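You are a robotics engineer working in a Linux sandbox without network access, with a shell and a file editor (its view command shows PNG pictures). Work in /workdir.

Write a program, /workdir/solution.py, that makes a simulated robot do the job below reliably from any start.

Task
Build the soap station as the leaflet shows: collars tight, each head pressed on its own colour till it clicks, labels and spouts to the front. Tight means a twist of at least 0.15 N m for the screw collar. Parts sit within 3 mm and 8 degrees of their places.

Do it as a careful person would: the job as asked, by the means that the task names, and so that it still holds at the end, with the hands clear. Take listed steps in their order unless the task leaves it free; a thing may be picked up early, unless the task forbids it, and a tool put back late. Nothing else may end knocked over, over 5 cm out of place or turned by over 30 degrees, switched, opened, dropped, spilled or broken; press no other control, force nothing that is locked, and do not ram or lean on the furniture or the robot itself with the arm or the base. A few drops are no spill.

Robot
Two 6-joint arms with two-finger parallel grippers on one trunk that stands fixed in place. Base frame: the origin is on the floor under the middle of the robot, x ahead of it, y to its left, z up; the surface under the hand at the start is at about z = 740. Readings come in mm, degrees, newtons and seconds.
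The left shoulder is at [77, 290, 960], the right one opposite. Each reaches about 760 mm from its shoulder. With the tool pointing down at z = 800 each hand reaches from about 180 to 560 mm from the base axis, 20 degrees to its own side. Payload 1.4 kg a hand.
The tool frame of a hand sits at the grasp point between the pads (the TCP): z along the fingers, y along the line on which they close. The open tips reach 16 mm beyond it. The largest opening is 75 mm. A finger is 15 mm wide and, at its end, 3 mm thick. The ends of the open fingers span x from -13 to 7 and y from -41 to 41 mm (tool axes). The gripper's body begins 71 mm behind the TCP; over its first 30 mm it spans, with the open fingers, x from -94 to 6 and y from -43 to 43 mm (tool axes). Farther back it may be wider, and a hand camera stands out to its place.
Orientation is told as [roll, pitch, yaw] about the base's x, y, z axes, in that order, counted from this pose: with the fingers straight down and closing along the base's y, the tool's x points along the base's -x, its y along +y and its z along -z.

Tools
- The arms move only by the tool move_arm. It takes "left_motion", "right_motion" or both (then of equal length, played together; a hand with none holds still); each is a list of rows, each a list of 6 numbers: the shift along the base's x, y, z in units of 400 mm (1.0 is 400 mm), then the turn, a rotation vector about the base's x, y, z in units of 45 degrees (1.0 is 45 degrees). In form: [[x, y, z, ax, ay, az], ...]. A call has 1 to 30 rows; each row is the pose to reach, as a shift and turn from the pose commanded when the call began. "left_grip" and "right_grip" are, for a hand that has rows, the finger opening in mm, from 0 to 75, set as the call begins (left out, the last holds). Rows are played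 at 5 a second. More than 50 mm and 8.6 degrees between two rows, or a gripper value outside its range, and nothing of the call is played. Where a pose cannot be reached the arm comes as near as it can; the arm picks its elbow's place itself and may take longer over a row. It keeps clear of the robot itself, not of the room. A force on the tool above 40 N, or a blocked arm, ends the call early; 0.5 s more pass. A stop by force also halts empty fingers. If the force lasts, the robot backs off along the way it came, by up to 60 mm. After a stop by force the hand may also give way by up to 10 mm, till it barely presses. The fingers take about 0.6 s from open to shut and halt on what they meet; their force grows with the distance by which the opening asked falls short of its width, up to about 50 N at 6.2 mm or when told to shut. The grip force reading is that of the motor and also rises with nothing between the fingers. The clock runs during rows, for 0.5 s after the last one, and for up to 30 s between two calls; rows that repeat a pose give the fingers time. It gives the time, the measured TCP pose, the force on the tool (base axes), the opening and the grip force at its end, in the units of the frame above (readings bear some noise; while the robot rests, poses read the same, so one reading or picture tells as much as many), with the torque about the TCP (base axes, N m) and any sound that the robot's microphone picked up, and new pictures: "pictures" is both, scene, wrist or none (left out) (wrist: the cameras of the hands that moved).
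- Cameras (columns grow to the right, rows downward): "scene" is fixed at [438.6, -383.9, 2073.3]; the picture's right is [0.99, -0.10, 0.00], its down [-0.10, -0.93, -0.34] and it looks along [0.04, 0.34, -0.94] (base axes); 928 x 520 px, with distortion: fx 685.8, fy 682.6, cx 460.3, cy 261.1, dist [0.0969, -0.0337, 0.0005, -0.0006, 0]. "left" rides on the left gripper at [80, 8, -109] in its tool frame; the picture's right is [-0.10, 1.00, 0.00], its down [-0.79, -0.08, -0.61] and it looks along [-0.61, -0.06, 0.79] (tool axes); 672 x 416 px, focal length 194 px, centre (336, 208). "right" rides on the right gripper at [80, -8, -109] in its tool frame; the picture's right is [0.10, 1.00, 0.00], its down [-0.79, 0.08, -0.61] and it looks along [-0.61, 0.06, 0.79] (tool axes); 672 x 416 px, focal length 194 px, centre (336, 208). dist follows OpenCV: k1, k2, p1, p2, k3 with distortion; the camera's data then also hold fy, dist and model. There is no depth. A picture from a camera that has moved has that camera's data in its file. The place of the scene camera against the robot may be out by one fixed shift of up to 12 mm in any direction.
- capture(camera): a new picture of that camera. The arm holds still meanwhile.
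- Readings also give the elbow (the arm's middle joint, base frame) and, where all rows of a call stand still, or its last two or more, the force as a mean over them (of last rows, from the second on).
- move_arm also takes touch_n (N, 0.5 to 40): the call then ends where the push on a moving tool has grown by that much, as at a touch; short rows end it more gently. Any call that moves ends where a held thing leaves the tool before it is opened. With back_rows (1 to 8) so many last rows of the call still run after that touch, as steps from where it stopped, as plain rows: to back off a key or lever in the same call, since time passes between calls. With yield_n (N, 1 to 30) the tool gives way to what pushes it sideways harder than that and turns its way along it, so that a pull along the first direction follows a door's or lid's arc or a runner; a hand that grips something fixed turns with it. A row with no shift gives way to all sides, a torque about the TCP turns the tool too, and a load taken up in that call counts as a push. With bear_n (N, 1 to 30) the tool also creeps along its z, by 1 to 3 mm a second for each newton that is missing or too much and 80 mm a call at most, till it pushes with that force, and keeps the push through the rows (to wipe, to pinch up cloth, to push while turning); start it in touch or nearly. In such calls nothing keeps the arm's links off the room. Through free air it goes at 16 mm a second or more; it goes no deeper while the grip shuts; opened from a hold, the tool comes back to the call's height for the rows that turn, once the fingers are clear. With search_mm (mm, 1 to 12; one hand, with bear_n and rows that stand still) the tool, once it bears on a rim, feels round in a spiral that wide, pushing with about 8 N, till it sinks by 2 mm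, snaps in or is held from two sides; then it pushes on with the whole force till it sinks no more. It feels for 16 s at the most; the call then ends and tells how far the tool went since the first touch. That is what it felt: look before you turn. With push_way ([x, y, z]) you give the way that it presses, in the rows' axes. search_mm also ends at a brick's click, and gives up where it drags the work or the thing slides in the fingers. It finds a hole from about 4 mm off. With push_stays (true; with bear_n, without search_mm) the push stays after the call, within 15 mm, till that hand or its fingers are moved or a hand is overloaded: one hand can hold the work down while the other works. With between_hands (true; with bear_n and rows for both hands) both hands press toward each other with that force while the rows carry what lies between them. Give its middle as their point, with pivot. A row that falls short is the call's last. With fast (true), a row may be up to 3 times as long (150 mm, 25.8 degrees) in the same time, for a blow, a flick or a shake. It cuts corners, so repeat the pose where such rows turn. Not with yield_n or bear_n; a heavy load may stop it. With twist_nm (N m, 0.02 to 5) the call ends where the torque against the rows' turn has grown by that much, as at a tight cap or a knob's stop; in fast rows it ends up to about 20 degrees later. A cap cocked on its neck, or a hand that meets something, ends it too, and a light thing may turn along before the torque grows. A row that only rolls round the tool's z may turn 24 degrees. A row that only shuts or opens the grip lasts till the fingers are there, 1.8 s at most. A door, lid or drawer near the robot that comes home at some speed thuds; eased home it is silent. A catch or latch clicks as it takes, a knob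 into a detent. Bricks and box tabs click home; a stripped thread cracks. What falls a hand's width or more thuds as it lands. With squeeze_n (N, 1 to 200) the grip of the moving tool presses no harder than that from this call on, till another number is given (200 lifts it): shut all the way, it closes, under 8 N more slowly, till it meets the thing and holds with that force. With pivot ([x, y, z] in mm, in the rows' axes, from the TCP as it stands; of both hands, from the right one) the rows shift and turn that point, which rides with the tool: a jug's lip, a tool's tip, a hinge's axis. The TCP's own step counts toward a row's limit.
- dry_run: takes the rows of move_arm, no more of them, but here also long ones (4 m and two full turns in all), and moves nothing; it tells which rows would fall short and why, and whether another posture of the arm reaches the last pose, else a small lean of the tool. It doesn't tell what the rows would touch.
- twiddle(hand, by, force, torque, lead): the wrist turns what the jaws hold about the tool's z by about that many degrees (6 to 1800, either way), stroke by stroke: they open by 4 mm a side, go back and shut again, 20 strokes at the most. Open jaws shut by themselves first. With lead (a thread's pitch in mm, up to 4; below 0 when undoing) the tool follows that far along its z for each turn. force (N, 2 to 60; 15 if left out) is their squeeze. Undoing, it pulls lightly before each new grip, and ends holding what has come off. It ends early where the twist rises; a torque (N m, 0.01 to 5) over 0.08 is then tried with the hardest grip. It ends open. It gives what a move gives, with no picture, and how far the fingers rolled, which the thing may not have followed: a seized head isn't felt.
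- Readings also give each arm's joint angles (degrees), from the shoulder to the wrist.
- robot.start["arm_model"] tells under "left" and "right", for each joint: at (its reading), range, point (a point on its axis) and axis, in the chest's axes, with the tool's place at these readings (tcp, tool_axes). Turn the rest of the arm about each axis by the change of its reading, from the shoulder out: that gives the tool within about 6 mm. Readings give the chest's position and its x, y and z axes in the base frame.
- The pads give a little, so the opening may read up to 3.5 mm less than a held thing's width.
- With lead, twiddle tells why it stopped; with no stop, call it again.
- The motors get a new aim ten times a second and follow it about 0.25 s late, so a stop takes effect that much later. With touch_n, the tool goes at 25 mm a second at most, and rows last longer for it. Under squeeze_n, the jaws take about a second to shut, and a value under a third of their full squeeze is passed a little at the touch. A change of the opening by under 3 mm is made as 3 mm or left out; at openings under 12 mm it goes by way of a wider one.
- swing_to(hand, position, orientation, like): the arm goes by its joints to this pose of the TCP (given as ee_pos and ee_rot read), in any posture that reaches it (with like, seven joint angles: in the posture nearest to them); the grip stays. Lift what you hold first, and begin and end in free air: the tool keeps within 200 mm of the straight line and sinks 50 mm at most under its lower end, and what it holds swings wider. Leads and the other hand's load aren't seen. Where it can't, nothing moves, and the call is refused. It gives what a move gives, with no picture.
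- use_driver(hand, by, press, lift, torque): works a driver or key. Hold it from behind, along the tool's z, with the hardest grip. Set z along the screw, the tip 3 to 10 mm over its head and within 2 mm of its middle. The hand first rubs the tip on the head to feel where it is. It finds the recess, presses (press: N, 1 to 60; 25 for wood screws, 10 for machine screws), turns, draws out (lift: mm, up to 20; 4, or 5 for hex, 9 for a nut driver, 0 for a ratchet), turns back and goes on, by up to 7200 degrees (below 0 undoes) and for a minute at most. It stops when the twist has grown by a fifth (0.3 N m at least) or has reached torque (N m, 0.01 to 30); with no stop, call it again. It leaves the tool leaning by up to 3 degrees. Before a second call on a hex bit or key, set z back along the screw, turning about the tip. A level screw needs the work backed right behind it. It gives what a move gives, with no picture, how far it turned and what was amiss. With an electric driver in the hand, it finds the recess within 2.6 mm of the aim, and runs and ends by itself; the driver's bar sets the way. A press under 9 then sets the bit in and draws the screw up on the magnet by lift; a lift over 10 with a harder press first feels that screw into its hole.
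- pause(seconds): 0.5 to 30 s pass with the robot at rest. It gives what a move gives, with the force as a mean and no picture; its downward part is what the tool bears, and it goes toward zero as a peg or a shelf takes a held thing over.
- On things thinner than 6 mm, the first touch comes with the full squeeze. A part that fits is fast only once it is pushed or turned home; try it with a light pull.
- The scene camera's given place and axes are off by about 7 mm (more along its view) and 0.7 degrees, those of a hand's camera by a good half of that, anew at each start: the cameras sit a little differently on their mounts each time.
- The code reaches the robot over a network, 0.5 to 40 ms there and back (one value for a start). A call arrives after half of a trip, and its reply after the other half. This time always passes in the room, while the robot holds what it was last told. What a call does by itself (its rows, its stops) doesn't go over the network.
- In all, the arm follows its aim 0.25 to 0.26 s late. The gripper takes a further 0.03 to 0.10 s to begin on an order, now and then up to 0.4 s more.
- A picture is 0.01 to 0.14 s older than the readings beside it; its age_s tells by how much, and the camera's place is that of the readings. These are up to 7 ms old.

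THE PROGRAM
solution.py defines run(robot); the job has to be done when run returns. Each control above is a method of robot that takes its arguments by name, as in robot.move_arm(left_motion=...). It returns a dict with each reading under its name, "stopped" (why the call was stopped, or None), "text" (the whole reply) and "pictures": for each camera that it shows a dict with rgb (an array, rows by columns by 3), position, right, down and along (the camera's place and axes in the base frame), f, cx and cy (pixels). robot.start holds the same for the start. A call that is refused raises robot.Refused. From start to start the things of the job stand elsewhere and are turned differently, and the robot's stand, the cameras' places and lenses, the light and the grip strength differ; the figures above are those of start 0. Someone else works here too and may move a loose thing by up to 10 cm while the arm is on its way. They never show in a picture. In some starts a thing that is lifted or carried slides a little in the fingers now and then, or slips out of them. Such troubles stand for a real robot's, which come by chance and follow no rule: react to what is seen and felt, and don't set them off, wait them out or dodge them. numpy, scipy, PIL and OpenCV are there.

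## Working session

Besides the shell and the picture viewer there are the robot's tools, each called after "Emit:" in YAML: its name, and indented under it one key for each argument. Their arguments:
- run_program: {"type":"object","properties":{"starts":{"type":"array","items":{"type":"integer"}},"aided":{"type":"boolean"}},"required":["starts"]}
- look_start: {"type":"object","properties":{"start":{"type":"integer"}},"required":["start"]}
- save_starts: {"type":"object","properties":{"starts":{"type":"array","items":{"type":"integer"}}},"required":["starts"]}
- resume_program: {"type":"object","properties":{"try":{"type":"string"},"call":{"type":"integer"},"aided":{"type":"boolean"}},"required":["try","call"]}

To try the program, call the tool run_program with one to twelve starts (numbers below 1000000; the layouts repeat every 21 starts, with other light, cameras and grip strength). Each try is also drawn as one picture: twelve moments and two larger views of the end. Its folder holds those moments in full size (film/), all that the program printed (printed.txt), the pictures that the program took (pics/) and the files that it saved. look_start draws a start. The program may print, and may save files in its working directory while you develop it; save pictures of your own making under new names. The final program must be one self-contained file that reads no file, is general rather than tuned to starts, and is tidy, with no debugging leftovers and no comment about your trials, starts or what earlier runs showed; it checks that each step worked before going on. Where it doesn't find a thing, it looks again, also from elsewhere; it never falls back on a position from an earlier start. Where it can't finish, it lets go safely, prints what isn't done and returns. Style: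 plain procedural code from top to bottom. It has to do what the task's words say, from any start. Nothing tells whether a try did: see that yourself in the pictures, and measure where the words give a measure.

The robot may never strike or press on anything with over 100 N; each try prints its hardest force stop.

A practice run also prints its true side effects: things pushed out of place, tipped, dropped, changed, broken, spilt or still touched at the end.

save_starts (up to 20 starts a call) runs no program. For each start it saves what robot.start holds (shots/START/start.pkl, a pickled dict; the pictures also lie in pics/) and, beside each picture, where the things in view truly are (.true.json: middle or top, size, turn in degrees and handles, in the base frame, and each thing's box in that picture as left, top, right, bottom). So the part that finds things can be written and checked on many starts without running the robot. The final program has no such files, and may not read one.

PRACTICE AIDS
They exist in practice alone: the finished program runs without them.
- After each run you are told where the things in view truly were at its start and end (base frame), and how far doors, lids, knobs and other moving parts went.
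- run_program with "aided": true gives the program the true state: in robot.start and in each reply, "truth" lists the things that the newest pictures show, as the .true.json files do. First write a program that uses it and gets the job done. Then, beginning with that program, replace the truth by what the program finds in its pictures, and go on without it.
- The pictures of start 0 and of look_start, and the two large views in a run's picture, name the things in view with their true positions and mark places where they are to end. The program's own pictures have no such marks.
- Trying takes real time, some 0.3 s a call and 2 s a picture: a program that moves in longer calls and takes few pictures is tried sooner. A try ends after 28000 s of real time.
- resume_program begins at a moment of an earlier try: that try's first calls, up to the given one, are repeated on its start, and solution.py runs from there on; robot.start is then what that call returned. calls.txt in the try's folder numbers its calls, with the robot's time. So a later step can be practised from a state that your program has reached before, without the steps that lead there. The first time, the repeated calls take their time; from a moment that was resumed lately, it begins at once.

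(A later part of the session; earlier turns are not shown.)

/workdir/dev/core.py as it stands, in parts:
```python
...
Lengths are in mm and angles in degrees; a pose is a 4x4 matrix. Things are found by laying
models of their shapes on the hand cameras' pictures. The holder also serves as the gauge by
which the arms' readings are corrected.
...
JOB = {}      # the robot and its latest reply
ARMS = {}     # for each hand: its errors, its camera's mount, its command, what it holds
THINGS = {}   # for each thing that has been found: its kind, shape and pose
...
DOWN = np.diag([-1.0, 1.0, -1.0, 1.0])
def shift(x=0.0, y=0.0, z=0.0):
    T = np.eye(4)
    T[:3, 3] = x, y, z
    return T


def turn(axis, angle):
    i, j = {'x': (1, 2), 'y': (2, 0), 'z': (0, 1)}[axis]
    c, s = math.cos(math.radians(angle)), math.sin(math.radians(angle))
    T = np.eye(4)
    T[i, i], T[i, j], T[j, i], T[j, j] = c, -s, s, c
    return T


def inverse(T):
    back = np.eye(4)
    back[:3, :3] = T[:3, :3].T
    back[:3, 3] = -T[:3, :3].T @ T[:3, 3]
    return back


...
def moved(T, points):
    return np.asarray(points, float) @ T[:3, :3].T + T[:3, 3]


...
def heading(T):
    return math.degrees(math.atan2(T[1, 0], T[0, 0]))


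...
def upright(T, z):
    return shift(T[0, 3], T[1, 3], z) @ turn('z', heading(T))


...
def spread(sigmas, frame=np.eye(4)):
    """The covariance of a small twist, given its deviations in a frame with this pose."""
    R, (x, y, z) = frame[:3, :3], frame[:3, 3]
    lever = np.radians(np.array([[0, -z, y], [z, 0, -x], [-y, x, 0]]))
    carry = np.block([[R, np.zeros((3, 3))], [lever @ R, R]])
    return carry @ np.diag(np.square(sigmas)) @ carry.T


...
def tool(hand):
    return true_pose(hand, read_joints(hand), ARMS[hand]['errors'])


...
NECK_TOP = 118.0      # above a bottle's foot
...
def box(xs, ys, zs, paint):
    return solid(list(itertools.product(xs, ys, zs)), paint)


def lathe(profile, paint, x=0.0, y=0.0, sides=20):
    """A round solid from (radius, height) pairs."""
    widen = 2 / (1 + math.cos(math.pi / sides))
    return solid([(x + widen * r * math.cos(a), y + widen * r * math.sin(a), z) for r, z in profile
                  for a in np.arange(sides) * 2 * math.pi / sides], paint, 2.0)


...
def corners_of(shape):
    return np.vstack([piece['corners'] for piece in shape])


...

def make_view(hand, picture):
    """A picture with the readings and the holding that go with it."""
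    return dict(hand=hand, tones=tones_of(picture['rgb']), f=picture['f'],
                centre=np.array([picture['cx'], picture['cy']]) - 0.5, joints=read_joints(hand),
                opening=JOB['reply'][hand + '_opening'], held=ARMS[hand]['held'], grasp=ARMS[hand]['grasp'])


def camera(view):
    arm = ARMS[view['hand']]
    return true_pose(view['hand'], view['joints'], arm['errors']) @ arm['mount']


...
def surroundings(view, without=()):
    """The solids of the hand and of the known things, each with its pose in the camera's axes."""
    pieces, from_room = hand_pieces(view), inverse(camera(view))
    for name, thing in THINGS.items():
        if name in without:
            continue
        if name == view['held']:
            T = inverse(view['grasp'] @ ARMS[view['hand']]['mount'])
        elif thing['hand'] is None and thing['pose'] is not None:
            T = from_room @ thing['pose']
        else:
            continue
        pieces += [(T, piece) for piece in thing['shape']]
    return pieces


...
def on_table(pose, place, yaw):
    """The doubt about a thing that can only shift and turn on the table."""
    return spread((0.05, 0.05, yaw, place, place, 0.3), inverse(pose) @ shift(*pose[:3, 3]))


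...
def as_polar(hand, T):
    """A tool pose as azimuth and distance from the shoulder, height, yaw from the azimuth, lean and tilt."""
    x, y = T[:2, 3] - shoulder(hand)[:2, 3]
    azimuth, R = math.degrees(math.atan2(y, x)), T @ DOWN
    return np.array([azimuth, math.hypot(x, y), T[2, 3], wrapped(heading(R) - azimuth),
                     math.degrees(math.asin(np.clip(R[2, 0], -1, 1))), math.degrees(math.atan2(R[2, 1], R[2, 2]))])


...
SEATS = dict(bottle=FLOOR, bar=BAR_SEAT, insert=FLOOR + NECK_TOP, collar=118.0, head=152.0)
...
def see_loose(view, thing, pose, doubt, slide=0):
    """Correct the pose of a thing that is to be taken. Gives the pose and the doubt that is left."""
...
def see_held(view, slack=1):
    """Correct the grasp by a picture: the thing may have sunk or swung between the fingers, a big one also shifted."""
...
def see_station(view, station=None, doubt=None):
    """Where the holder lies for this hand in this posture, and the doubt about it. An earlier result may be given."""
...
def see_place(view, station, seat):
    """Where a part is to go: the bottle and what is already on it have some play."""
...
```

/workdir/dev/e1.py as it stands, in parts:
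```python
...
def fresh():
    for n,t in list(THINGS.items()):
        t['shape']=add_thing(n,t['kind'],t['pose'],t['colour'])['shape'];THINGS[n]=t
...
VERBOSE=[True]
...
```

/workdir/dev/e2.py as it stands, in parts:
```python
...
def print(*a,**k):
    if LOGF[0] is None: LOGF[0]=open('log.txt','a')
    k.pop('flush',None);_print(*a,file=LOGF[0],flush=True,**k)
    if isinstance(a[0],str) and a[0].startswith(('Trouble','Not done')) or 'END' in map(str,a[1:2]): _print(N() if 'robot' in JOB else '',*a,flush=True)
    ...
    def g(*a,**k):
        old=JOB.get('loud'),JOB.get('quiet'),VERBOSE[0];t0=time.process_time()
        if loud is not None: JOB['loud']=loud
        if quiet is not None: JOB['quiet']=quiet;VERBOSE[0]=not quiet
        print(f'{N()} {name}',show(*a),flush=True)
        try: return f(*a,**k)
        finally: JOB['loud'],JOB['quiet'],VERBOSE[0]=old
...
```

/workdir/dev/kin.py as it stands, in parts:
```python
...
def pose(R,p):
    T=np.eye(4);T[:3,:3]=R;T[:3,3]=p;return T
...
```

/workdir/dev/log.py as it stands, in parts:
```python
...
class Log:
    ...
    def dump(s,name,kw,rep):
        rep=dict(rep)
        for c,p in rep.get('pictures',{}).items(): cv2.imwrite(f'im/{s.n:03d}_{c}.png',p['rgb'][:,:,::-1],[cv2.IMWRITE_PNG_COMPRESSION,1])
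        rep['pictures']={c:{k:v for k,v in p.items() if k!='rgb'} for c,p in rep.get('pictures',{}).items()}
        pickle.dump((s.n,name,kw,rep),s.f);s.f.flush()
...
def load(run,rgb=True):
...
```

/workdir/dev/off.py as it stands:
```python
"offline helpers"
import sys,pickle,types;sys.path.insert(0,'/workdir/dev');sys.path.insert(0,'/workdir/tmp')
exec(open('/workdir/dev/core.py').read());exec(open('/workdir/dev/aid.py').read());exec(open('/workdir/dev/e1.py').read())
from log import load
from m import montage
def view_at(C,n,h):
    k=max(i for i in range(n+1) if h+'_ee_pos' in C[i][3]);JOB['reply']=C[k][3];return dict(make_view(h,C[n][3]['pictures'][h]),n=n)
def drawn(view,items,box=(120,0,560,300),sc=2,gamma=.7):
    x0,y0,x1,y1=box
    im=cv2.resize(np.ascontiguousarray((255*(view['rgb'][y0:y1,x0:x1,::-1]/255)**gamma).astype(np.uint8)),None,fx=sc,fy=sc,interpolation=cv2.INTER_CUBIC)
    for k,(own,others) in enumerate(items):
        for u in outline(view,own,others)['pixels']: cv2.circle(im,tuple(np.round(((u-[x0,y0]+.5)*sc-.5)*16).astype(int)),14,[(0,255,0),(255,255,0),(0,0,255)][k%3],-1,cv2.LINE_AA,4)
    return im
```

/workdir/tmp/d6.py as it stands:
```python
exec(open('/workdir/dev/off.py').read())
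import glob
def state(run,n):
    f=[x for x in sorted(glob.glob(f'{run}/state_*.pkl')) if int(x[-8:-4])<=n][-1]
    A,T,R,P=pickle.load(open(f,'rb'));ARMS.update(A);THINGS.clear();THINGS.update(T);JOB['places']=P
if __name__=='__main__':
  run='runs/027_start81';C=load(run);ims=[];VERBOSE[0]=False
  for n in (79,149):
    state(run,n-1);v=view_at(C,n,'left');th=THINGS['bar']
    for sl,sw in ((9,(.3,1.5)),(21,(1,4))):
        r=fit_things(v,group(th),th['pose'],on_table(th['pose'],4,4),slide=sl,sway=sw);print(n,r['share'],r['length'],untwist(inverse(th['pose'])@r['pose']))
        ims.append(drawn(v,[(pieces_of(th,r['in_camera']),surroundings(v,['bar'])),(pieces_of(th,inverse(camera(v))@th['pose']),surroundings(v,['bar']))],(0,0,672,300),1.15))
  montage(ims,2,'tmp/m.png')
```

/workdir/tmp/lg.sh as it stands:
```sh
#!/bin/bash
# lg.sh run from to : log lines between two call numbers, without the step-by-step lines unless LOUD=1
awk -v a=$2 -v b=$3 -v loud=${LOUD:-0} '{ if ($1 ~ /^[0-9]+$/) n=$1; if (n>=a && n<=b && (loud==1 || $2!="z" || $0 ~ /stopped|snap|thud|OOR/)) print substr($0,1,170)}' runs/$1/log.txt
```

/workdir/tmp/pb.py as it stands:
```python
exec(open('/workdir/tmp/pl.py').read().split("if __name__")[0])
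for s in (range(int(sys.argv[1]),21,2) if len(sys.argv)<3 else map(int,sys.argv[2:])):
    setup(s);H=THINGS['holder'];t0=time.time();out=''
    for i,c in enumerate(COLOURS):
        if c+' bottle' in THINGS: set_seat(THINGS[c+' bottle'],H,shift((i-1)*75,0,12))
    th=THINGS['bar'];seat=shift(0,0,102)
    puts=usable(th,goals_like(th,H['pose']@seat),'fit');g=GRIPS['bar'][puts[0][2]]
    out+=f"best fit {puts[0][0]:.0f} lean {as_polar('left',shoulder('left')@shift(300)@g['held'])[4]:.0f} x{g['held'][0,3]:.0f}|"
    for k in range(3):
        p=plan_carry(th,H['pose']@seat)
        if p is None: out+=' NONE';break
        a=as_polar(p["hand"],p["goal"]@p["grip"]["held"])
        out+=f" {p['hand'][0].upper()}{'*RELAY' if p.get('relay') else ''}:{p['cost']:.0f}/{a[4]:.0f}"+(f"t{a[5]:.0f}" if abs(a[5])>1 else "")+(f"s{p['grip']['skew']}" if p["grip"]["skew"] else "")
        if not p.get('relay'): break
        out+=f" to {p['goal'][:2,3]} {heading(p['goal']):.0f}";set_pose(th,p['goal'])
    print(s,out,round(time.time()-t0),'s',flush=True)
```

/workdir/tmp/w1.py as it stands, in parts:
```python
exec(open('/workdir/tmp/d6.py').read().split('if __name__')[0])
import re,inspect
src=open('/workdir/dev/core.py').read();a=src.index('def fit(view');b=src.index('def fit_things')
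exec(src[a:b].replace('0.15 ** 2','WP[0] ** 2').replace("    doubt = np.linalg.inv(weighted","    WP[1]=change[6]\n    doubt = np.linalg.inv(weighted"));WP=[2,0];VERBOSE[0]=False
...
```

```bash
cd /workdir; pkill -f pb.py; cat > tmp/mv.py <<'E'
import sys,glob,numpy as np;sys.path.insert(0,'dev')
from log import load
for run in sys.argv[1:]:
    try: C=load(run,False)
    except Exception as e: continue
    known=[];out=[]
    for n,name,kw,rep in C:
        ts=rep.get('truth')
        if not ts or not (name in('capture','start')): continue
        for t in ts:
            if t['foot_top_z'][0]>756 and t['name']!='pump insert': continue
            if t['name']=='pump insert': continue
            c=np.array(t['centre']);same=[k for k in known if k[0]==t['name']]
            if any(np.linalg.norm(k[1]-c)<6 for k in same): continue
            full=len(same)>=(3 if t['name'] in('pump head','screw collar') else 1)
            H=[k for k in known if 'station holder' in k[0]]
            if full and not ('bottle' in t['name'] and t['foot_top_z'][0]>748):
                d=min(np.linalg.norm(k[1]-c) for k in same);hand=min(np.linalg.norm(np.array(r[h+'_ee_pos'])-c) for h in('left','right') for r in [next(x[3] for x in C[n::-1] if h+'_ee_pos' in x[3])])
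                out.append(f"{n}:{t['name']} d{d:.0f} hand{hand:.0f}")
            known.append((t['name'],c))
    print(run[5:],len(C),out[:8])
E
python tmp/mv.py runs/022_* runs/023_* runs/027_* runs/030_* | cut -c1-260
```

```text
022_start42 38 []
022_start44 38 []
022_start45 38 []
022_start47 38 []
022_start49 38 []
022_start51 38 []
022_start56 38 []
022_start58 38 []
022_start59 38 []
022_start60 38 []
022_start61 38 []
023_start16 1001 ['633:locking bar d360 hand97', '633:soap bottle d193 hand178', '633:lotion bottle d269 hand125', '633:screw collar d507 hand161', '633:screw collar d76 hand90', '633:pump head d42 hand74', '645:soap bottle d7 hand185', '645:gel bottle d266 ha
023_start22 55 []
023_start4 620 []
023_start9 912 ['550:pump head d115 hand57', '610:soap station holder d45 hand291', '610:locking bar d269 hand98', '610:soap bottle d159 hand180', '610:lotion bottle d234 hand124', '610:gel bottle d128 hand110', '610:pump head d39 hand133', '610:screw collar d
027_start63 999 []
027_start68 760 ['656:pump head d327 hand54']
027_start70 158 ['127:lotion bottle d486 hand90']
027_start73 274 ['127:gel bottle d495 hand82', '204:locking bar d10 hand200']
027_start77 765 ['100:lotion bottle d82 hand89']
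027_start81 295 []
030_start102 920 ['668:pump head d189 hand48']
030_start84 762 ['605:pump head d126 hand61']
030_start91 312 ['135:lotion bottle d485 hand89']
030_start94 1156 ['128:gel bottle d496 hand96', '153:gel bottle d44 hand100', '168:gel bottle d9 hand102']
```

```bash
cd /workdir; grep -l "left the tool" runs/*/log.txt runs/*/printed.txt 2>/dev/null; grep -h -B6 -A3 "left the tool" runs/030_start94/log.txt | cut -c1-170 | head -60; grep -h "^Trouble" runs/02[3-9]*/log.txt runs/030*/log.txt | sort | uniq -c | sort -rn | cut -c1-150
```

```text
runs/030_start91/log.txt
runs/030_start94/log.txt
runs/030_start91/printed.txt
runs/030_start94/printed.txt
    147 TRUE gel bottle on holder [  43.1 -140.6] foot 0.0 yaw 119 tilt 0
    147 fit teal bottle 1 0.51 124 [ 0.1  0.2 -0.1 -1.5 -0.5 -0.4]
    150 TRUE gel bottle on holder [  42.1 -140.6] foot 66.0 yaw 119 tilt 0
    150 fit teal bottle 1 0.56 100 [ 0.  -0.1  0.5  0.8 -0.5  0.3]
    HELD z 66.1
150 line_up [-37.4 513.6 827.1 -51.3  20.3  -0.2]
      151 z 135.8 lag [0. 0. 0.] yaw 32 F [0.3, -0.9, 1.0] Mz 0.08 op 32.3 stopped in row 7 (left hand): the held thing left the tool; the commanded pose is now the measu
Trouble: the left hand was stopped: stopped in row 7 (left hand): the held thing left the tool; the commanded pose is now the measured one
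151 state 257 s cpu 40
151 set_down 
    153 TRUE gel bottle on holder [ 56.6 -99. ] foot 0.0 yaw 83 tilt 0
     15 Trouble: no bar for the middle pocket can be brought
      7 Trouble: the purple head does not click
      6 Trouble: the bar is no longer where it was
      5 Trouble: the fingers missed the teal head
      4 Trouble: the holder is no longer where it was
      3 Trouble: a move of the left hand was refused: row 2 steps farther than a row can; nothing moved
      2 Trouble: the teal head is no longer where it was
      1 Trouble: the teal head does not click
      1 Trouble: the teal bottle is no longer where it was
      1 Trouble: the left hand was stopped: stopped in row 7 (left hand): the held thing left the tool; the commanded pose is now the measured one
      1 Trouble: the left hand was stopped: stopped in row 6 (left hand): the held thing left the tool; the commanded pose is now the measured one
      1 Trouble: the left hand was stopped: stopped in row 1 (left hand): the force on the tool passed its limit at 40 N (the readings are from after 
      1 Trouble: the bar does not go in
```

```bash
cd /workdir; grep -h -B12 -A3 "left the tool" runs/030_start91/log.txt | cut -c1-170 | head -30; tmp/lg.sh 030_start94 133 150 | head -40; python - <<'E'
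import sys;sys.path.insert(0,'dev')
from log import load
C=load('runs/030_start94',False)
for n in (148,149,151,152):
    c=C[n];print(n,c[1],{k:(len(v) if 'motion' in k else v) for k,v in c[2].items()},c[3]['text'][:900].replace('\n',' | '));print()
E
```

```text
    HELD z 130.4
261 line_up [-32.  450.9 857.  -74.3  48.6  33.9]
    263 TRUE locking bar on holder [-1.  38.6] foot 135.0 yaw 1 tilt 3
    263 fit bar 1 0.24 59 [ 0.4 -0.7  0.1  0.2  0.1 -1. ]
    HELD z 141.5
    263 fit holder 4 0.0 0 [-0.  0. -0.  0. -0. -0.]
    EST bar [ -2.3  38.2 141.5] -179.7 ERR bar [-1.1 -0.8 -0. ] lean 48
    266 TRUE locking bar on holder [ -2.3 -40.1] foot 135.0 yaw 1 tilt 3
    266 fit bar 1 0.24 63 [ 0.7 -0.6  0.1  0.2  0.2 -1.2]
    HELD z 140.0
    266 fit holder 4 0.0 0 [ 0. -0.  0. -0.  0.  0.]
    EST bar [ -1.9 -42.4 140. ] -179.9 ERR bar [ 1.3 -1.8 -0.5] lean 48
      267 z 161.0 lag [0. 0. 0.] yaw -74 F [-0.4, -0.1, 0.0] Mz -0.02 op 0.0 stopped in row 6 (left hand): the held thing left the tool; the commanded pose is now the mea
Trouble: the left hand was stopped: stopped in row 6 (left hand): the held thing left the tool; the commanded pose is now the measured one
267 state 426 s cpu 160
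267 search bar
Trouble: no bar for the middle pocket can be brought
    135 TRUE gel bottle on holder [  43.1 -140.6] foot 0.0 yaw 119 tilt 0
135 take_stock 
    135 fit teal bottle 1 0.65 112 [-0.2 -0.3  0.5  4.8 -8.6 -4. ]
135 check_label 
    141 TRUE gel bottle on holder [  43.1 -140.6] foot 0.0 yaw 119 tilt 0
    141 fit teal bottle 1 0.48 124 [ 0.  -0.6  0.1  0.1  0.8  3. ]
    147 TRUE gel bottle on holder [  43.1 -140.6] foot 0.0 yaw 119 tilt 0
    147 fit teal bottle 1 0.51 124 [ 0.1  0.2 -0.1 -1.5 -0.5 -0.4]
    150 TRUE gel bottle on holder [  42.1 -140.6] foot 66.0 yaw 119 tilt 0
    150 fit teal bottle 1 0.56 100 [ 0.  -0.1  0.5  0.8 -0.5  0.3]
150 line_up [-37.4 513.6 827.1 -51.3  20.3  -0.2]
148 move_arm {'left_motion': 6, 'squeeze_n': 25, 'left_grip': 0.0} time_s: 252.7 | left_ee_pos: [332.0, 6.3, 817.1] | left_ee_rot: [-3.2, -19.8, 33.4] | left_contact_force: [0.1, 0.1, 0.2] | left_mean force: [0.01, 0.18, 0.31] | left_torque: [0.03, 0.02, 0.0] | left_opening: 47.7 | left_grasp_force: 20.8 | left_joint angles: [49.2, 32.1, 0.0, 100.5, 41.4, 109.2, 81.0] | left_elbow: [164.8, 179.0, 1184.1] | right_ee_pos: [292.7, -433.5, 999.3] | right_ee_rot: [1.0, -0.6, -27.5] | right_contact_force: [-0.3, 0.0, -0.2] | right_mean force: [-0.13, 0.17, 0.11] | right_torque: [0.01, -0.03, 0.0] | right_opening: 75.0 | right_grasp_force: 0.1 | right_joint angles: [-30.0, 8.4, 0.0, 91.1, 79.9, 89.0, -2.6] | right_elbow: [111.0, -329.2, 1221.0] | left joints allow a turn about the tool's z of: [210.0, -30.0] | chest position: [0.1, -0.0, 960.0] | chest axes: [[1.0, 0.0, 0.0], [0.0, 1.0, 0.0], [0.0, 0.0, 1.0]]

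149 move_arm {'left_motion': 8} time_s: 254.9 | left_ee_pos: [331.7, 7.2, 884.4] | left_ee_rot: [-3.1, -20.1, 33.3] | left_contact_force: [0.7, -1.0, -2.2] | left_torque: [-0.09, 0.0, -0.04] | left_opening: 47.7 | left_grasp_force: 20.8 | left_joint angles: [49.2, 26.4, 0.0, 92.8, 54.8, 109.5, 80.9] | left_elbow: [150.0, 195.9, 1196.1] | right_ee_pos: [292.7, -433.5, 999.3] | right_ee_rot: [1.0, -0.6, -27.5] | right_contact_force: [0.2, 0.9, 0.8] | right_torque: [-0.03, 0.0, 0.02] | right_opening: 75.0 | right_grasp_force: 0.0 | right_joint angles: [-30.0, 8.4, 0.0, 91.1, 79.9, 89.0, -2.6] | right_elbow: [111.0, -329.2, 1221.0] | left joints allow a turn about the tool's z of: [210.0, -30.0] | chest position: [0.1, -0.0, 960.0] | chest axes: [[1.0, 0.0, 0.0], [0.0, 1.0, 0.0], [0.0, 0.0, 1.0]]

151 move_arm {'left_motion': 17} time_s: 257.4 | left_ee_pos: [382.0, -8.5, 879.8] | left_ee_rot: [-3.2, -22.2, -9.6] | left_contact_force: [0.3, -0.9, 1.0] | left_torque: [0.0, 0.04, 0.08] | left_opening: 32.3 | left_grasp_force: 0.6 | left_joint angles: [44.4, 30.5, 0.0, 88.9, 40.3, 99.7, 32.4] | left_elbow: [170.1, 192.0, 1188.2] | right_ee_pos: [292.7, -433.5, 999.3] | right_ee_rot: [1.0, -0.6, -27.5] | right_contact_force: [0.3, 0.4, -0.3] | right_torque: [-0.01, 0.0, 0.07] | right_opening: 75.0 | right_grasp_force: 0.0 | right_joint angles: [-30.0, 8.4, 0.0, 91.1, 79.9, 89.0, -2.6] | right_elbow: [111.0, -329.2, 1221.0] | left joints allow a turn about the tool's z of: [150.0, -80.0] | chest position: [0.1, -0.0, 960.0] | chest axes: [[1.0, 0.0, 0.0], [0.0, 1.0, 0.0], [0.0, 0.0, 1.0]] | stopped in row 7 (left hand): the held thing left the tool; the commanded pose is now the measured one

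152 move_arm {'left_motion': 8} time_s: 259.6 | left_ee_pos: [331.2, 7.7, 887.7] | left_ee_rot: [-3.4, -19.5, 32.6] | left_contact_force: [0.3, 0.9, 1.7] | left_torque: [0.02, 0.07, 0.01] | left_opening: 0.0 | left_grasp_force: 41.0 | left_joint angles: [48.9, 25.7, 0.0, 93.0, 54.7, 108.7, 79.8] | left_elbow: [149.2, 199.0, 1197.9] | right_ee_pos: [292.8, -433.6, 999.2] | right_ee_rot: [1.0, -0.6, -27.4] | right_contact_force: [-0.2, -0.5, 0.3] | right_torque: [-0.04, -0.05, 0.0] | right_opening: 75.0 | right_grasp_force: 0.1 | right_joint angles: [-30.1, 8.4, 0.0, 91.1, 79.9, 89.0, -2.6] | right_elbow: [111.0, -329.2, 1221.0] | left joints allow a turn about the tool's z of: [210.0, -30.0] | chest position: [0.1, -0.0, 960.0] | chest axes: [[1.0, 0.0, 0.0], [0.0, 1.0, 0.0], [0.0, 0.0, 1.0]]
```

```bash
cd /workdir; cat > tmp/ev.py <<'E'
"replay the estimation of take + line_up on logged pictures; error of the held part against the station"
exec(open('/workdir/tmp/d6.py').read().split('if __name__')[0])
import re
VERBOSE[0]=False;fit_things=_fit_things
TN=dict(bottle='bottle',bar='locking bar',insert='pump insert',collar='collar',head='pump head')
def episodes(run):
    C=load(run);L=open(run+'/log.txt').read();eps=[]
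    marks=[(int(m[1]),m[2],m[3]) for m in re.finditer(r"^(\d+) (take|line_up|lower|state|set_down) (.*)",L,re.M)]
    for i,(n0,what,rest) in enumerate(marks):
        if what!='take' or i+2>=len(marks) or marks[i+1][1]!='line_up' or marks[i+2][1]!='lower': continue
        m=re.match(r"(\w+) (.*) w",rest);hand,name=m[1],m[2];n1,n2=marks[i+1][0],marks[i+2][0]
        ns=[n for n in range(n0+1,n1) if C[n][2].get(hand+'_grip')==0]
        if len(ns)!=1 or 'bar' in name and abs(float(re.findall(r"[-\d.]+",rest.split('in thing')[1])[0])%180)>1: continue
        caps=lambda a,b:[n for n in range(a+1,b+1) if C[n][1]=='capture']
        state(run,n0)
        for t in THINGS.values(): t.setdefault('tried',[])
        if name not in THINGS or THINGS[name]['pose'] is None: continue
        H=[t for n in range(n2) for t in C[n][3].get('truth',[]) if 'station holder' in t['name']][-1]
        slim=lambda n:dict(C[n][3],pictures={hand:C[n][3]['pictures'][hand]})
        rd=lambda n:C[max(i for i in range(n+1) if hand+'_ee_pos' in C[i][3])][3]
        eps.append(dict(run=run,n=n0,hand=hand,name=name,state=pickle.dumps((ARMS,THINGS)),H=H,before=[(rd(n),slim(n)) for n in caps(n0,ns[0])],shut=C[ns[0]][3],
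                        held=[(rd(n),slim(n)) for n in caps(ns[0],n1)],line=[(rd(n),slim(n)) for n in caps(n1,n2)]))
    return eps
def replay(e):
    A,T=pickle.loads(e['state']);ARMS.update(A);THINGS.clear();THINGS.update(T);fresh();hand=e['hand'];thing=THINGS[e['name']];arm=ARMS[hand]
    def V(x): JOB['reply']=x[0];return make_view(hand,x[1]['pictures'][hand])
    view=V(e['before'][0]);pose,doubt=see_loose(view,thing,thing['pose'],first_doubt(view,thing),slide=12)
    for x in e['before'][1:]: pose,doubt=see_loose(V(x),thing,pose,doubt)
    dz=pose[2,3]-thing['pose'][2,3];JOB['reply']=e['shut'];g=inverse(pose)@tool(hand);off=inverse(g)[1,3]+0
    mid=moved(inverse(g),(0,0,g[2,3]))[1];arm.update(held=thing['name'],grasp=g@shift(y=mid));thing.update(hand=hand)
    for x in e['held']: see_held(V(x))
    st=d=None
    for x in e['line']:
        view=V(x);see_held(view);st,d=see_station(view,st,d)
    P=inverse(st)@camera(view)@inverse(view['grasp']@arm['mount']);H=shift(*e['H']['centre'][:2],740)@turn('z',e['H']['yaw'])
    ts=[t for t in x[1]['truth'] if TN[thing['kind']] in t['name']];t=min(ts,key=lambda t:np.linalg.norm(t['centre']-tool(hand)[:3,3]))
    c=corners_of(thing['shape']);err=moved(P,(c.min(0)+c.max(0))/2)-moved(inverse(H),t['centre'])
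    if thing['kind']!='bar':
        seat=shift(75*round(P[0,3]/75),0,SEATS[thing['kind']]);err2=err-moved(inverse(st),see_place(view,st,seat)[:3,3])+seat[:3,3]
    else: err2=err
    a=heading(inverse(st)@tool(hand)@DOWN)
    return np.r_[moved(turn('z',-a),err),moved(turn('z',-a),err2)[:2],dz,as_polar(hand,tool(hand))[4]]
if 'first_doubt' not in globals():
  def first_doubt(view,thing):
    eye = inverse(thing['pose']) @ camera(view)
    return on_table(thing['pose'], 4, 3) + spread((0.3, 0.3, 0.3, 1, 1, 1), eye)+ spread((0, 0, 0, 0, 0, 2), inverse(upright(thing['pose'], 0)) @ thing['pose'])
def report(E,kinds=('bottle','bar','insert','collar','head'),full=False):
    R={}
    for e in E:
        k=e['name'].split()[-1] if not e['name'][-1].isdigit() else e['name'].split()[0]
        if k not in kinds: continue
        try: r=replay(e)
        except Trouble as t: print('   ',e['run'],e['n'],t);continue
        if np.abs(r[:3]).max()<20: R.setdefault(k,[]).append(r)
        if full: print('   ',e['run'][-8:],e['n'],e['name'],r)
    with np.printoptions(precision=2):
      for k,r in R.items(): r=np.array(r)[:,:6];print(f'{k:7s}{len(r):3d} mean',r.mean(0),'sd',r.std(0),'max',np.abs(r).max(0),flush=True)
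def patched(*subs):
    src=open('/workdir/dev/core.py').read()
    for a,b in subs: assert a in src,a;src=src.replace(a,b)
    keep={k:globals()[k] for k in('JOB','ARMS','THINGS','make_view')};exec(src,globals());globals().update(keep)
if __name__=='__main__':
    if sys.argv[1]=='make':
        old=pickle.load(open('tmp/eps.pkl','rb')) if os.path.exists('tmp/eps.pkl') else []
        pickle.dump(old+[e for r in sys.argv[2:] for e in episodes(r)],open('tmp/eps.pkl','wb'))
    else:
        E=pickle.load(open('tmp/eps.pkl','rb'));exec(sys.argv[1])
E
export OMP_NUM_THREADS=1; rm -f tmp/eps.pkl; python tmp/ev.py make runs/027_start{63,68,70,73,77,81} runs/030_* 2>&1 | tail -5; ls -la tmp/eps.pkl
(python tmp/ev.py "
for w in ('0.15','0.3'): print(w);patched(('0.15 ** 2',w+' ** 2'));report(E)" > tmp/o1.txt 2>&1 &); python tmp/ev.py "
for w in ('0.6','1.5'): print(w);patched(('0.15 ** 2',w+' ** 2'));report(E)" > tmp/o2.txt 2>&1; sleep 5; cat tmp/o1.txt tmp/o2.txt
```

```text
-rw-r--r-- 1 agent agent 493157331 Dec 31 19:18 tmp/eps.pkl
0.15
bottle  29 mean [ 1.28 -0.2  -0.2   1.28 -0.2  -0.97] sd [1.02 0.7  0.96 1.02 0.7  1.91] max [2.71 1.74 2.41 2.71 1.74 3.74]
bar      3 mean [ 2.38 -0.43 -0.43  2.38 -0.43  0.89] sd [1.01 0.9  0.7  1.01 0.9  1.65] max [3.79 1.49 1.18 3.79 1.49 3.13]
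insert  18 mean [ 0.52 -0.51  0.07  1.23 -0.29  0.69] sd [2.25 1.09 0.82 2.87 0.81 1.73] max [4.42 3.86 1.6  6.01 1.75 3.64]
collar  18 mean [-0.41 -0.35  0.3  -0.27 -0.5   1.33] sd [1.12 0.7  0.65 1.2  0.8  0.97] max [2.36 1.4  1.41 2.27 1.55 2.76]
head    17 mean [ 1.35 -0.12 -2.26  1.62 -0.06 -1.13] sd [1.32 0.82 1.23 1.58 0.87 1.37] max [4.27 2.34 5.07 5.01 2.45 3.2 ]
0.3
bottle  29 mean [ 1.4  -0.2  -0.29  1.4  -0.2  -1.01] sd [1.1  0.69 1.23 1.1  0.69 1.94] max [2.91 1.74 3.09 2.91 1.74 3.77]
bar      3 mean [ 2.36 -0.41 -0.47  2.36 -0.41  0.86] sd [1.04 0.87 0.72 1.04 0.87 1.66] max [3.81 1.44 1.29 3.81 1.44 3.12]
insert  18 mean [-0.26 -0.58  0.03  0.61 -0.48  0.73] sd [2.67 1.24 0.81 3.16 1.16 1.72] max [4.98 4.67 1.48 6.08 3.92 3.63]
collar  18 mean [-0.32 -0.36  0.19 -0.19 -0.49  1.26] sd [1.14 0.69 0.7  1.18 0.8  0.93] max [2.29 1.32 1.43 2.19 1.56 2.73]
head    17 mean [ 1.16 -0.15 -2.4   1.4  -0.08 -1.07] sd [1.11 0.84 1.34 1.34 0.88 1.19] max [3.63 2.39 5.23 4.37 2.51 3.24]
0.6
bottle  29 mean [ 1.52 -0.2  -0.39  1.52 -0.2  -1.02] sd [1.31 0.68 1.54 1.31 0.68 1.98] max [3.6  1.74 3.89 3.6  1.74 3.84]
bar      3 mean [ 2.41 -0.39 -0.55  2.41 -0.39  0.85] sd [1.02 0.84 0.69 1.02 0.84 1.67] max [3.84 1.38 1.37 3.84 1.38 3.12]
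insert  18 mean [-0.83 -0.61  0.04  0.13 -0.48  0.75] sd [3.06 1.33 0.86 3.39 1.18 1.72] max [6.21 5.12 1.5  6.06 4.03 3.61]
collar  18 mean [-0.18 -0.35  0.08 -0.05 -0.48  1.14] sd [1.24 0.68 0.88 1.25 0.8  0.98] max [2.35 1.28 1.76 2.26 1.57 2.77]
head    17 mean [ 0.92 -0.16 -2.47  1.13 -0.08 -0.98] sd [0.91 0.84 1.57 1.07 0.88 1.18] max [2.68 2.36 5.36 3.42 2.48 3.28]
1.5
bottle  29 mean [ 1.56 -0.21 -0.43  1.56 -0.21 -1.03] sd [1.51 0.67 1.77 1.51 0.67 2.01] max [3.97 1.73 4.36 3.97 1.73 3.9 ]
bar      3 mean [ 2.42 -0.36 -0.62  2.42 -0.36  0.85] sd [1.03 0.82 0.65 1.03 0.82 1.67] max [3.86 1.33 1.41 3.86 1.33 3.12]
insert  18 mean [-0.99 -0.62  0.03 -0.   -0.49  0.75] sd [3.12 1.34 0.87 3.43 1.17 1.72] max [6.63 5.18 1.53 6.09 3.97 3.61]
collar  18 mean [-0.17 -0.33  0.02 -0.05 -0.46  1.07] sd [1.18 0.7  0.92 1.21 0.83 1.  ] max [2.39 1.29 1.81 2.31 1.58 2.76]
head    17 mean [ 0.76 -0.17 -2.49  0.94 -0.09 -0.92] sd [0.87 0.84 1.73 0.95 0.89 1.22] max [1.96 2.4  5.36 2.69 2.5  3.28]
```

```bash
cd /workdir; export OMP_NUM_THREADS=1; (python tmp/ev.py "report(E,('insert','bar'),True)" > tmp/o1.txt 2>&1 &); python tmp/ev.py "report(E,('bottle','head'),True)" > tmp/o2.txt 2>&1; sleep 2; cat tmp/o1.txt tmp/o2.txt
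```

```text
    _start63 133 bar [ 3.8  0.7 -1.2  3.8  0.7  0.3 30.6]
    _start63 256 insert 3 [ 4.2  0.3 -0.4  5.1 -0.2  1.  71.3]
    _start63 292 insert 2 [-2.4 -0.1  0.6 -1.   0.   2.4 79.4]
    _start63 329 insert 1 [-0.8 -0.6  0.8 -2.2 -0.6  3.3 87.6]
    _start68 211 insert 2 [ 0.2  0.2  1.5  1.5  0.5 -1.4 40.4]
    _start68 248 insert 1 [-2.   0.5 -0.   0.5  0.5 -2.3 60.7]
    _start68 284 insert 3 [ 1.7 -0.2 -0.8  3.6  0.3 -1.1 49.6]
    _start77 275 insert 1 [ 4.4 -0.4 -1.   6.  -0.6  0.8 51.8]
    _start77 312 insert 2 [ 1.4 -0.4  0.1  3.9  0.4  1.3 50.7]
    _start77 348 insert 3 [ 0.8  0.1 -0.7  3.4 -0.1  0.7 61.4]
    start102 137 bar [ 1.4 -1.5  0.5  1.4 -1.5  3.1 29.5]
    start102 173 insert 1 [-1.5 -1.7  0.5 -3.3 -1.8  2.1 83.8]
    start102 210 insert 2 [-2.  -1.5  0.7 -2.3 -1.5  1.6 81.3]
    start102 252 insert 3 [-3.2 -1.2  0.4 -3.3 -1.4  1.5 80.4]
    _start84 138 bar [ 1.9 -0.5 -0.6  1.9 -0.5 -0.8 30.1]
    _start84 175 insert 3 [ 2.5 -0.4  0.3  3.1 -0.7 -0.5 70.7]
    _start84 211 insert 2 [-0.  -0.8 -0.5 -0.4 -0.9  2.7 80.1]
    _start84 248 insert 1 [-0.  -3.9  1.5 -1.  -0.8  3.6 87.1]
    _start94 637 insert 1 [-0.1  1.6  0.6  1.6  1.6 -0.8 50. ]
    _start94 673 insert 2 [ 2.8 -0.5 -0.4  3.6  0.  -1.1 39.4]
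    _start94 709 insert 3 [ 3.4 -0.2 -1.6  3.4 -0.  -1.4 30.8]
bar      3 mean [ 2.38 -0.43 -0.43  2.38 -0.43  0.89] sd [1.01 0.9  0.7  1.01 0.9  1.65] max [3.79 1.49 1.18 3.79 1.49 3.13]
insert  18 mean [ 0.52 -0.51  0.07  1.23 -0.29  0.69] sd [2.25 1.09 0.82 2.87 0.81 1.73] max [4.42 3.86 1.6  6.01 1.75 3.64]
    _start63 39 teal bottle [ 2.7  0.5  0.9  2.7  0.5  0.3 39.4]
    _start63 70 orange bottle [ 1.1  0.3  0.7  1.1  0.3  0.7 29. ]
    _start63 101 purple bottle [ 2.4 -1.2 -0.9  2.4 -1.2 -1.8 -0.1]
    _start63 639 orange head [  0.1  -0.4  -2.3  -0.2  -0.    2.1 -39.6]
    _start63 692 purple head [ 1.9  0.5 -2.6  3.   0.8 -0.4 19.2]
    _start68 36 teal bottle [ 1.3  0.4 -0.2  1.3  0.4  2.2 48.9]
    _start68 67 purple bottle [ 0.6 -0.4  0.5  0.6 -0.4  1.9 58.6]
    _start68 98 orange bottle [ 1.5  0.4  1.4  1.5  0.4 -2.5  9.6]
    _start68 571 teal head [ 2.6  0.  -1.5  3.4 -0.2  0.  39.1]
    _start68 653 purple head [-0.7  1.2 -1.7  0.2  1.3 -2.2 20.1]
    _start68 704 orange head [-0.1 -0.1 -1.8  0.8 -0.4 -1.2 19.4]
    _start70 36 teal bottle [ 1.3  0.3 -1.1  1.3  0.3 -1.6 18.8]
    _start70 67 purple bottle [-1.5  0.4  1.  -1.5  0.4  2.5 69. ]
    _start70 124 orange bottle [ 1.6 -0.2 -1.2  1.6 -0.2 -3.7 19.7]
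    _start73 37 purple bottle [ 2.2 -0.7 -1.8  2.2 -0.7 -1.6 -0. ]
    _start73 69 orange bottle [ 2.3  0.2  1.5  2.3  0.2 -0.3 19.5]
    _start73 129 teal bottle [ 2.3  0.5 -0.4  2.3  0.5 -2.2 20.2]
    _start77 41 teal bottle [ 0.9  0.1 -1.5  0.9  0.1 -1.  19.6]
    _start77 102 orange bottle [ 0.7  0.3 -0.4  0.7  0.3  0.6 28.9]
    _start77 133 purple bottle [ 0.8  0.5  0.3  0.8  0.5 -2.4  0.7]
    _start77 616 teal head [  1.5  -1.2  -3.7   0.2  -1.   -2.1 -10.7]
    _start77 664 orange head [ 2.3 -1.  -3.7  1.2 -0.9 -1.8 -0.6]
    _start77 712 purple head [ 1.4  0.3 -2.8  0.7  0.3 -2.2 -9.9]
    _start81 39 teal bottle [ 2.1 -1.1 -0.6  2.1 -1.1 -1.7 30.3]
    _start81 84 orange bottle [ 1.2 -0.4 -1.2  1.2 -0.4 -1.6  9.2]
    _start81 116 purple bottle [ 2.  -0.3 -2.4  2.  -0.3 -3.6  0. ]
    start102 43 teal bottle [ 1.6 -0.9  0.5  1.6 -0.9 -0.4 29.8]
    start102 75 orange bottle [ 1.1 -0.5 -0.7  1.1 -0.5 -0.7  9.1]
    start102 106 purple bottle [ 0.9 -1.3 -0.5  0.9 -1.3 -2.9 -0.3]
    start102 664 teal head [ 3.5 -0.2 -0.9  4.5 -0.5 -1.  39.3]
    start102 797 orange head [  0.7   0.5  -2.1   0.6   0.6  -3.2 -19.2]
    start102 851 purple head [ 2.5  1.  -0.   3.3  0.9 -2.  49.9]
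    _start84 37 teal bottle [ 2.   0.8  0.5  2.   0.8 -2.7 39.2]
    _start84 68 orange bottle [ 0.5 -0.3  1.2  0.5 -0.3 -2.  29.7]
    _start84 106 purple bottle [ 2.1 -1.3 -0.5  2.1 -1.3 -2.2 -0. ]
    _start84 601 teal head [ 4.3 -2.3 -1.1  5.  -2.4  0.7 38.9]
    _start84 659 orange head [  0.2  -0.2  -1.3   0.3   0.1   0.9 -18.7]
    _start84 711 purple head [ 0.9 -0.3 -1.8  1.8  0.3 -0.9 19.4]
    _start91 38 teal bottle [ 1.5  0.6 -1.   1.5  0.6 -0.7 18.9]
    _start91 69 purple bottle [-2.   0.7 -0.2 -2.   0.7  3.7 68.7]
    _start91 132 orange bottle [ 1.4 -0.5 -0.2  1.4 -0.5 -3.4 19.8]
    _start94 38 purple bottle [ 1.4 -1.  -0.3  1.4 -1.  -2.5 -0.1]
    _start94 70 orange bottle [ 1.  -1.7  0.6  1.  -1.7  1.3 18.7]
    _start94 991 purple head [ 0.1  0.2 -3.9  0.2  0.1 -1.2  9.8]
    _start94 1044 orange head [ 1.2  0.4 -2.2  1.7  0.7 -2.3 19.7]
    _start94 1098 teal head [  0.5  -0.5  -5.1   0.9  -0.7  -2.4 -21.1]
bottle  29 mean [ 1.28 -0.2  -0.2   1.28 -0.2  -0.97] sd [1.02 0.7  0.96 1.02 0.7  1.91] max [2.71 1.74 2.41 2.71 1.74 3.74]
head    17 mean [ 1.35 -0.12 -2.26  1.62 -0.06 -1.13] sd [1.32 0.82 1.23 1.58 0.87 1.37] max [4.27 2.34 5.07 5.01 2.45 3.2 ]
```

```bash
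cd /workdir; export OMP_NUM_THREADS=1; python - <<'E'
p='tmp/ev.py';s=open(p).read()
s=s.replace("err2=err-moved(inverse(st),see_place(view,st,seat)[:3,3])+seat[:3,3]","err2=err-moved(inverse(st),see_place(view,st,seat)[:3,3])+true_seat(x[1]['truth'],H,seat,thing)")
s=s.replace("def replay(e):","""def true_seat(ts,H,seat,thing):
    below=dict(insert='bottle',collar='pump insert',head='screw collar').get(thing['kind'],'none');p=seat[:3,3].copy()
    for t in ts:
        c=moved(inverse(H),t['centre'])
        if below in t['name'] and math.dist(c[:2],p[:2])<5: p[:2]=c[:2]
    return p
def replay(e):""")
open(p,'w').write(s)
E
cat > tmp/var.py <<'E'
B=('(21 + 3 * math.cos(a) - inset, 21 + 3 * math.sin(a) - inset, z)','(20.7 + 3 * math.cos(a) - inset, 20.7 + 3 * math.sin(a) - inset, z)')
NK=("lathe([(12, 89.5), (12, NECK_TOP + 0.3)], colour)","lathe([(11.8, 89.5), (11.8, NECK_TOP + 0.3)], colour)")
LB=("(-24.2, -24)","(-23.9, -23.7)")
HD=("[lathe([(11.4, 0), (11.4, 10)], colour), lathe([(13.5, 10), (13.5, 16.7), (12.5, 17.7)], colour),\n            box((-4, 4), (-40, 0), (12.3, 16.8), colour)]","[lathe([(11.1, 0.2), (11.1, 10.2)], colour), lathe([(13.2, 10.2), (13.2, 16.5), (12.2, 17.5)], colour),\n            box((-3.8, 3.8), (-39.7, 0), (12.4, 16.7), colour)]")
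W=('0.15 ** 2','0.3 ** 2')
E
(python tmp/ev.py "exec(open('tmp/var.py').read());report(E);patched(HD,W);report(E,['head'])" > tmp/o1.txt 2>&1 &); python tmp/ev.py "exec(open('tmp/var.py').read());patched(B,NK,LB,HD);report(E)" > tmp/o2.txt 2>&1; sleep 15; cat tmp/o1.txt; echo; cat tmp/o2.txt
```

```text
bottle  29 mean [ 1.28 -0.2  -0.2   1.28 -0.2  -0.97] sd [1.02 0.7  0.96 1.02 0.7  1.91] max [2.71 1.74 2.41 2.71 1.74 3.74]
bar      3 mean [ 2.38 -0.43 -0.43  2.38 -0.43  0.89] sd [1.01 0.9  0.7  1.01 0.9  1.65] max [3.79 1.49 1.18 3.79 1.49 3.13]
insert  18 mean [ 0.52 -0.51  0.07  1.4  -0.17  0.69] sd [2.25 1.09 0.82 2.61 0.46 1.73] max [4.42 3.86 1.6  6.01 0.92 3.64]
collar  18 mean [-0.41 -0.35  0.3  -0.43  0.01  1.33] sd [1.12 0.7  0.65 1.24 0.94 0.97] max [2.36 1.4  1.41 2.37 2.31 2.76]
head    17 mean [ 1.35 -0.12 -2.26  1.48  0.01 -1.13] sd [1.32 0.82 1.23 1.33 0.55 1.37] max [4.27 2.34 5.07 3.79 1.49 3.2 ]
head    17 mean [ 0.2  -0.12 -1.24  0.3   0.03 -0.15] sd [0.92 0.79 0.91 0.78 0.52 1.17] max [1.95 2.06 3.31 1.98 1.22 2.17]

bottle  29 mean [ 0.43 -0.19  0.06  0.43 -0.19 -0.43] sd [0.99 0.68 0.65 0.99 0.68 1.68] max [2.84 1.4  1.46 2.84 1.4  3.47]
bar      3 mean [ 2.43 -0.41 -0.64  2.43 -0.41  0.89] sd [1.1  0.91 0.49 1.1  0.91 1.65] max [3.96 1.52 1.31 3.96 1.52 3.13]
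insert  18 mean [ 0.56 -0.6   0.03  1.76 -0.36  0.69] sd [2.31 1.11 0.85 2.55 0.86 1.73] max [4.61 4.16 1.71 6.23 3.42 3.64]
collar  18 mean [-0.26 -0.34  0.09 -0.14  0.05  1.33] sd [1.15 0.71 0.66 1.33 0.96 0.97] max [2.25 1.51 1.34 2.32 2.69 2.76]
head    17 mean [-0.1  -0.14 -0.67  0.26 -0.01  0.25] sd [1.12 0.82 0.86 0.98 0.49 1.39] max [2.82 2.16 2.66 2.11 1.18 3.93]
```

```bash
cd /workdir; export OMP_NUM_THREADS=1; cat >> tmp/var.py <<'E'
NK2=("lathe([(12, 89.5), (12, NECK_TOP + 0.3)], colour)","lathe([(12.3, 89.5), (12.3, NECK_TOP + 0.3)], colour)")
PD=lambda v:("spread((*swing, 0.4, 0.4, 0.4), pads)",f"spread((*swing, {v}, 0.4, {v}), pads)")
SP=lambda v:("spread((0.2, 0.2, 0.5, 0.8, 0.8, 0.1))",f"spread((0.2, 0.2, 0.5, {v}, {v}, 0.1))")
E
(python tmp/ev.py "exec(open('tmp/var.py').read())
for n,v in dict(neck12=(),neck123=(NK2,),pd1=(PD(1),),pd2=(PD(2),)).items(): print(n);patched(B,LB,HD,*v);report(E,['insert'],n=='pd2')" > tmp/o1.txt 2>&1 &); python tmp/ev.py "exec(open('tmp/var.py').read())
for n,v in dict(w3=(W,),w3sp=(W,SP(.4)),w3pd1=(W,PD(1)),).items(): print(n);patched(B,LB,HD,*v);report(E,['insert','collar','head'])" > tmp/o2.txt 2>&1; sleep 1; cat tmp/o1.txt; echo; cat tmp/o2.txt
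```

```text
neck12
insert  18 mean [ 0.57 -0.56  0.02  1.65 -0.2   0.69] sd [2.28 1.05 0.83 2.63 0.46 1.73] max [4.69 3.8  1.68 6.37 1.04 3.64]
neck123
insert  18 mean [ 0.5  -0.54  0.06  1.46 -0.33  0.69] sd [2.25 1.13 0.78 2.69 0.8  1.73] max [3.95 4.21 1.64 5.53 3.04 3.64]
pd1
insert  18 mean [ 1.75 -0.45  0.28  2.85 -0.25  0.69] sd [1.89 1.01 1.17 2.   0.81 1.73] max [5.83 3.72 2.24 6.91 2.96 3.64]
pd2
    _start63 256 insert 3 [ 5.2  0.1  0.8  6.3 -1.2  1.  71.3]
    _start63 292 insert 2 [ 0.5 -0.1  1.6  1.7  0.1  2.4 79.4]
    _start63 329 insert 1 [ 4.4  0.2  2.4  3.1  0.5  3.3 87.6]
    _start68 211 insert 2 [ 1.4  0.1  0.3  3.   0.4 -1.4 40.4]
    _start68 248 insert 1 [-0.7  0.4  0.   2.3  0.7 -2.3 60.7]
    _start68 284 insert 3 [ 2.5 -0.3 -1.3  4.6  0.3 -1.1 49.6]
    _start77 275 insert 1 [ 5.  -0.4 -1.7  6.7 -0.6  0.8 51.8]
    _start77 312 insert 2 [ 2.7 -0.5 -0.7  5.2 -0.6  1.3 50.7]
    _start77 348 insert 3 [ 1.9  0.  -0.7  4.4 -0.1  0.7 61.4]
    start102 173 insert 1 [ 3.7 -0.9  1.8  3.7 -0.1  2.1 83.8]
    start102 210 insert 2 [ 2.8 -1.   1.7  3.3 -0.1  1.6 81.3]
    start102 252 insert 3 [ 1.  -0.6  1.5  3.   0.6  1.5 80.4]
    _start84 175 insert 3 [ 2.2 -0.4  1.9  2.1 -0.8 -0.5 70.7]
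    _start84 211 insert 2 [ 4.8 -0.4  0.7  5.1  0.5  2.7 80.1]
    _start84 248 insert 1 [ 4.3 -3.4  2.8  2.9  0.1  3.6 87.1]
    _start94 637 insert 1 [ 1.1  1.6  0.2  3.2  0.5 -0.8 50. ]
    _start94 673 insert 2 [ 3.6 -0.7 -1.1  5.6 -0.2 -1.1 39.4]
    _start94 709 insert 3 [ 4.4 -0.2 -2.7  4.1  0.1 -1.4 30.8]
insert  18 mean [ 2.83 -0.37  0.41  3.91 -0.    0.69] sd [1.67 0.94 1.49 1.4  0.51 1.73] max [5.21 3.44 2.76 6.71 1.22 3.64]

w3
insert  18 mean [-0.21 -0.63 -0.02  1.03 -0.39  0.73] sd [2.7  1.19 0.83 2.97 0.85 1.72] max [4.91 4.55 1.57 6.4  3.44 3.63]
collar  18 mean [-0.2  -0.37  0.02 -0.11  0.03  1.26] sd [1.18 0.72 0.72 1.35 0.94 0.93] max [2.33 1.64 1.39 2.35 2.64 2.73]
head    17 mean [ 0.14 -0.15 -1.3   0.46 -0.01 -0.15] sd [0.97 0.81 0.92 0.83 0.5  1.17] max [2.28 2.17 3.3  2.15 1.18 2.17]
w3sp
insert  18 mean [-0.21 -0.63 -0.02  0.56 -0.46  0.73] sd [2.7  1.19 0.83 2.74 0.88 1.72] max [4.91 4.55 1.57 5.32 3.65 3.63]
collar  18 mean [-0.2  -0.37  0.02 -0.15  0.06  1.26] sd [1.18 0.72 0.72 1.35 0.92 0.93] max [2.33 1.64 1.39 2.34 2.63 2.73]
head    17 mean [ 0.14 -0.15 -1.3   0.41 -0.04 -0.15] sd [0.97 0.81 0.92 0.88 0.5  1.17] max [2.28 2.17 3.3  1.98 1.2  2.17]
w3pd1
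insert  18 mean [ 0.92 -0.54  0.15  2.16 -0.3   0.73] sd [2.15 1.13 1.1  2.43 0.84 1.72] max [4.79 4.35 1.97 6.69 3.25 3.63]
collar  18 mean [ 0.3  -0.37 -0.22  0.39  0.02  1.26] sd [1.06 0.72 0.64 1.23 0.92 0.93] max [2.31 1.63 1.17 2.58 2.56 2.73]
head    17 mean [ 0.12 -0.15 -1.26  0.44 -0.   -0.15] sd [0.92 0.81 0.89 0.82 0.5  1.17] max [2.13 2.17 3.21 2.2  1.18 2.17]
```

```bash
cd /workdir; export OMP_NUM_THREADS=1; cat >> tmp/var.py <<'E'
INS=lambda d,t,l:("""[lathe([(12.1, 0), (12.1, 2)], 'white'), lathe([(6.5, 2), (6.5, 18.7)], 'white'),
            lathe([(3.4, 18.7), (3.4, 32)], 'white'), lathe([(7.2, -28), (7.2, 0)], 'white'),
            lathe([(2.8, -95), (2.8, -28)], 'white')]""",f"""[lathe([(12.1-{d}, 0), (12.1-{d}, 2)], 'white'), lathe([(6.5-{d}, 2), (6.5-{d}, 18.7-{t})], 'white'),
            lathe([(3.4-{d}, 18.7-{t}), (3.4-{d}, 32-{t})], 'white'), lathe([(7.2-{d}, -28+{l}), (7.2-{d}, 0)], 'white'),
            lathe([(2.8-{d}, -95), (2.8-{d}, -28+{l})], 'white')]""")
E
(python tmp/ev.py "exec(open('tmp/var.py').read())
for v in ((.15,0,0),(.3,0,0),(0,.6,0),(0,0,1.5)): print(v);patched(B,LB,HD,PD(2),SP(.5),INS(*v));report(E,['insert'])" > tmp/o1.txt 2>&1 &); python tmp/ev.py "exec(open('tmp/var.py').read())
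for v in ((.15,.6,0),(.15,.6,1),(.25,.6,0),(0,0,0)): print(v);patched(B,LB,HD,PD(2),SP(.5),INS(*v));report(E,['insert'])" > tmp/o2.txt 2>&1; sleep 3; cat tmp/o1.txt; echo; cat tmp/o2.txt; ls runs/027_start77/ov | sed -n '60,75p'
```

```text
(0.15, 0, 0)
insert  18 mean [ 1.33 -0.48  0.27  2.15 -0.13  0.63] sd [1.9  0.99 1.27 1.99 0.43 1.75] max [4.72 3.55 2.33 5.85 0.91 3.58]
(0.3, 0, 0)
insert  18 mean [-0.01 -0.58  0.14  0.83 -0.38  0.57] sd [2.68 1.08 1.16 2.97 0.78 1.78] max [4.86 3.77 2.47 5.6  3.08 3.55]
(0, 0.6, 0)
insert  18 mean [ 2.79 -0.42  0.06  3.64 -0.19  0.73] sd [2.07 0.93 1.33 1.64 0.8  1.73] max [7.31 3.37 2.49 7.89 2.74 3.6 ]
(0, 0, 1.5)
insert  18 mean [ 2.59 -0.37  0.28  3.46 -0.18  0.69] sd [1.99 0.95 1.61 1.51 0.83 1.73] max [6.48 3.45 2.82 7.06 2.77 3.64]

(0.15, 0.6, 0)
insert  18 mean [ 0.97 -0.48 -0.    1.78 -0.14  0.68] sd [1.99 0.99 1.09 1.97 0.42 1.74] max [4.05 3.51 1.87 5.18 0.88 3.54]
(0.15, 0.6, 1)
insert  18 mean [ 0.62 -0.49  0.03  1.47 -0.3   0.68] sd [1.7  1.   1.14 1.57 0.79 1.74] max [3.59 3.57 2.11 4.18 2.98 3.54]
(0.25, 0.6, 0)
insert  18 mean [-0.01 -0.54 -0.06  0.8  -0.21  0.64] sd [2.23 1.05 1.02 2.4  0.4  1.75] max [4.53 3.67 2.08 4.76 0.73 3.52]
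(0, 0, 0)
insert  18 mean [ 2.83 -0.37  0.41  3.69 -0.18  0.69] sd [1.67 0.94 1.49 1.42 0.82 1.73] max [5.21 3.44 2.76 6.17 2.78 3.64]
413.jpg
416.jpg
419.jpg
462.jpg
464.jpg
470.jpg
473.jpg
475.jpg
489.jpg
492.jpg
495.jpg
538.jpg
541.jpg
547.jpg
550.jpg
552.jpg
```

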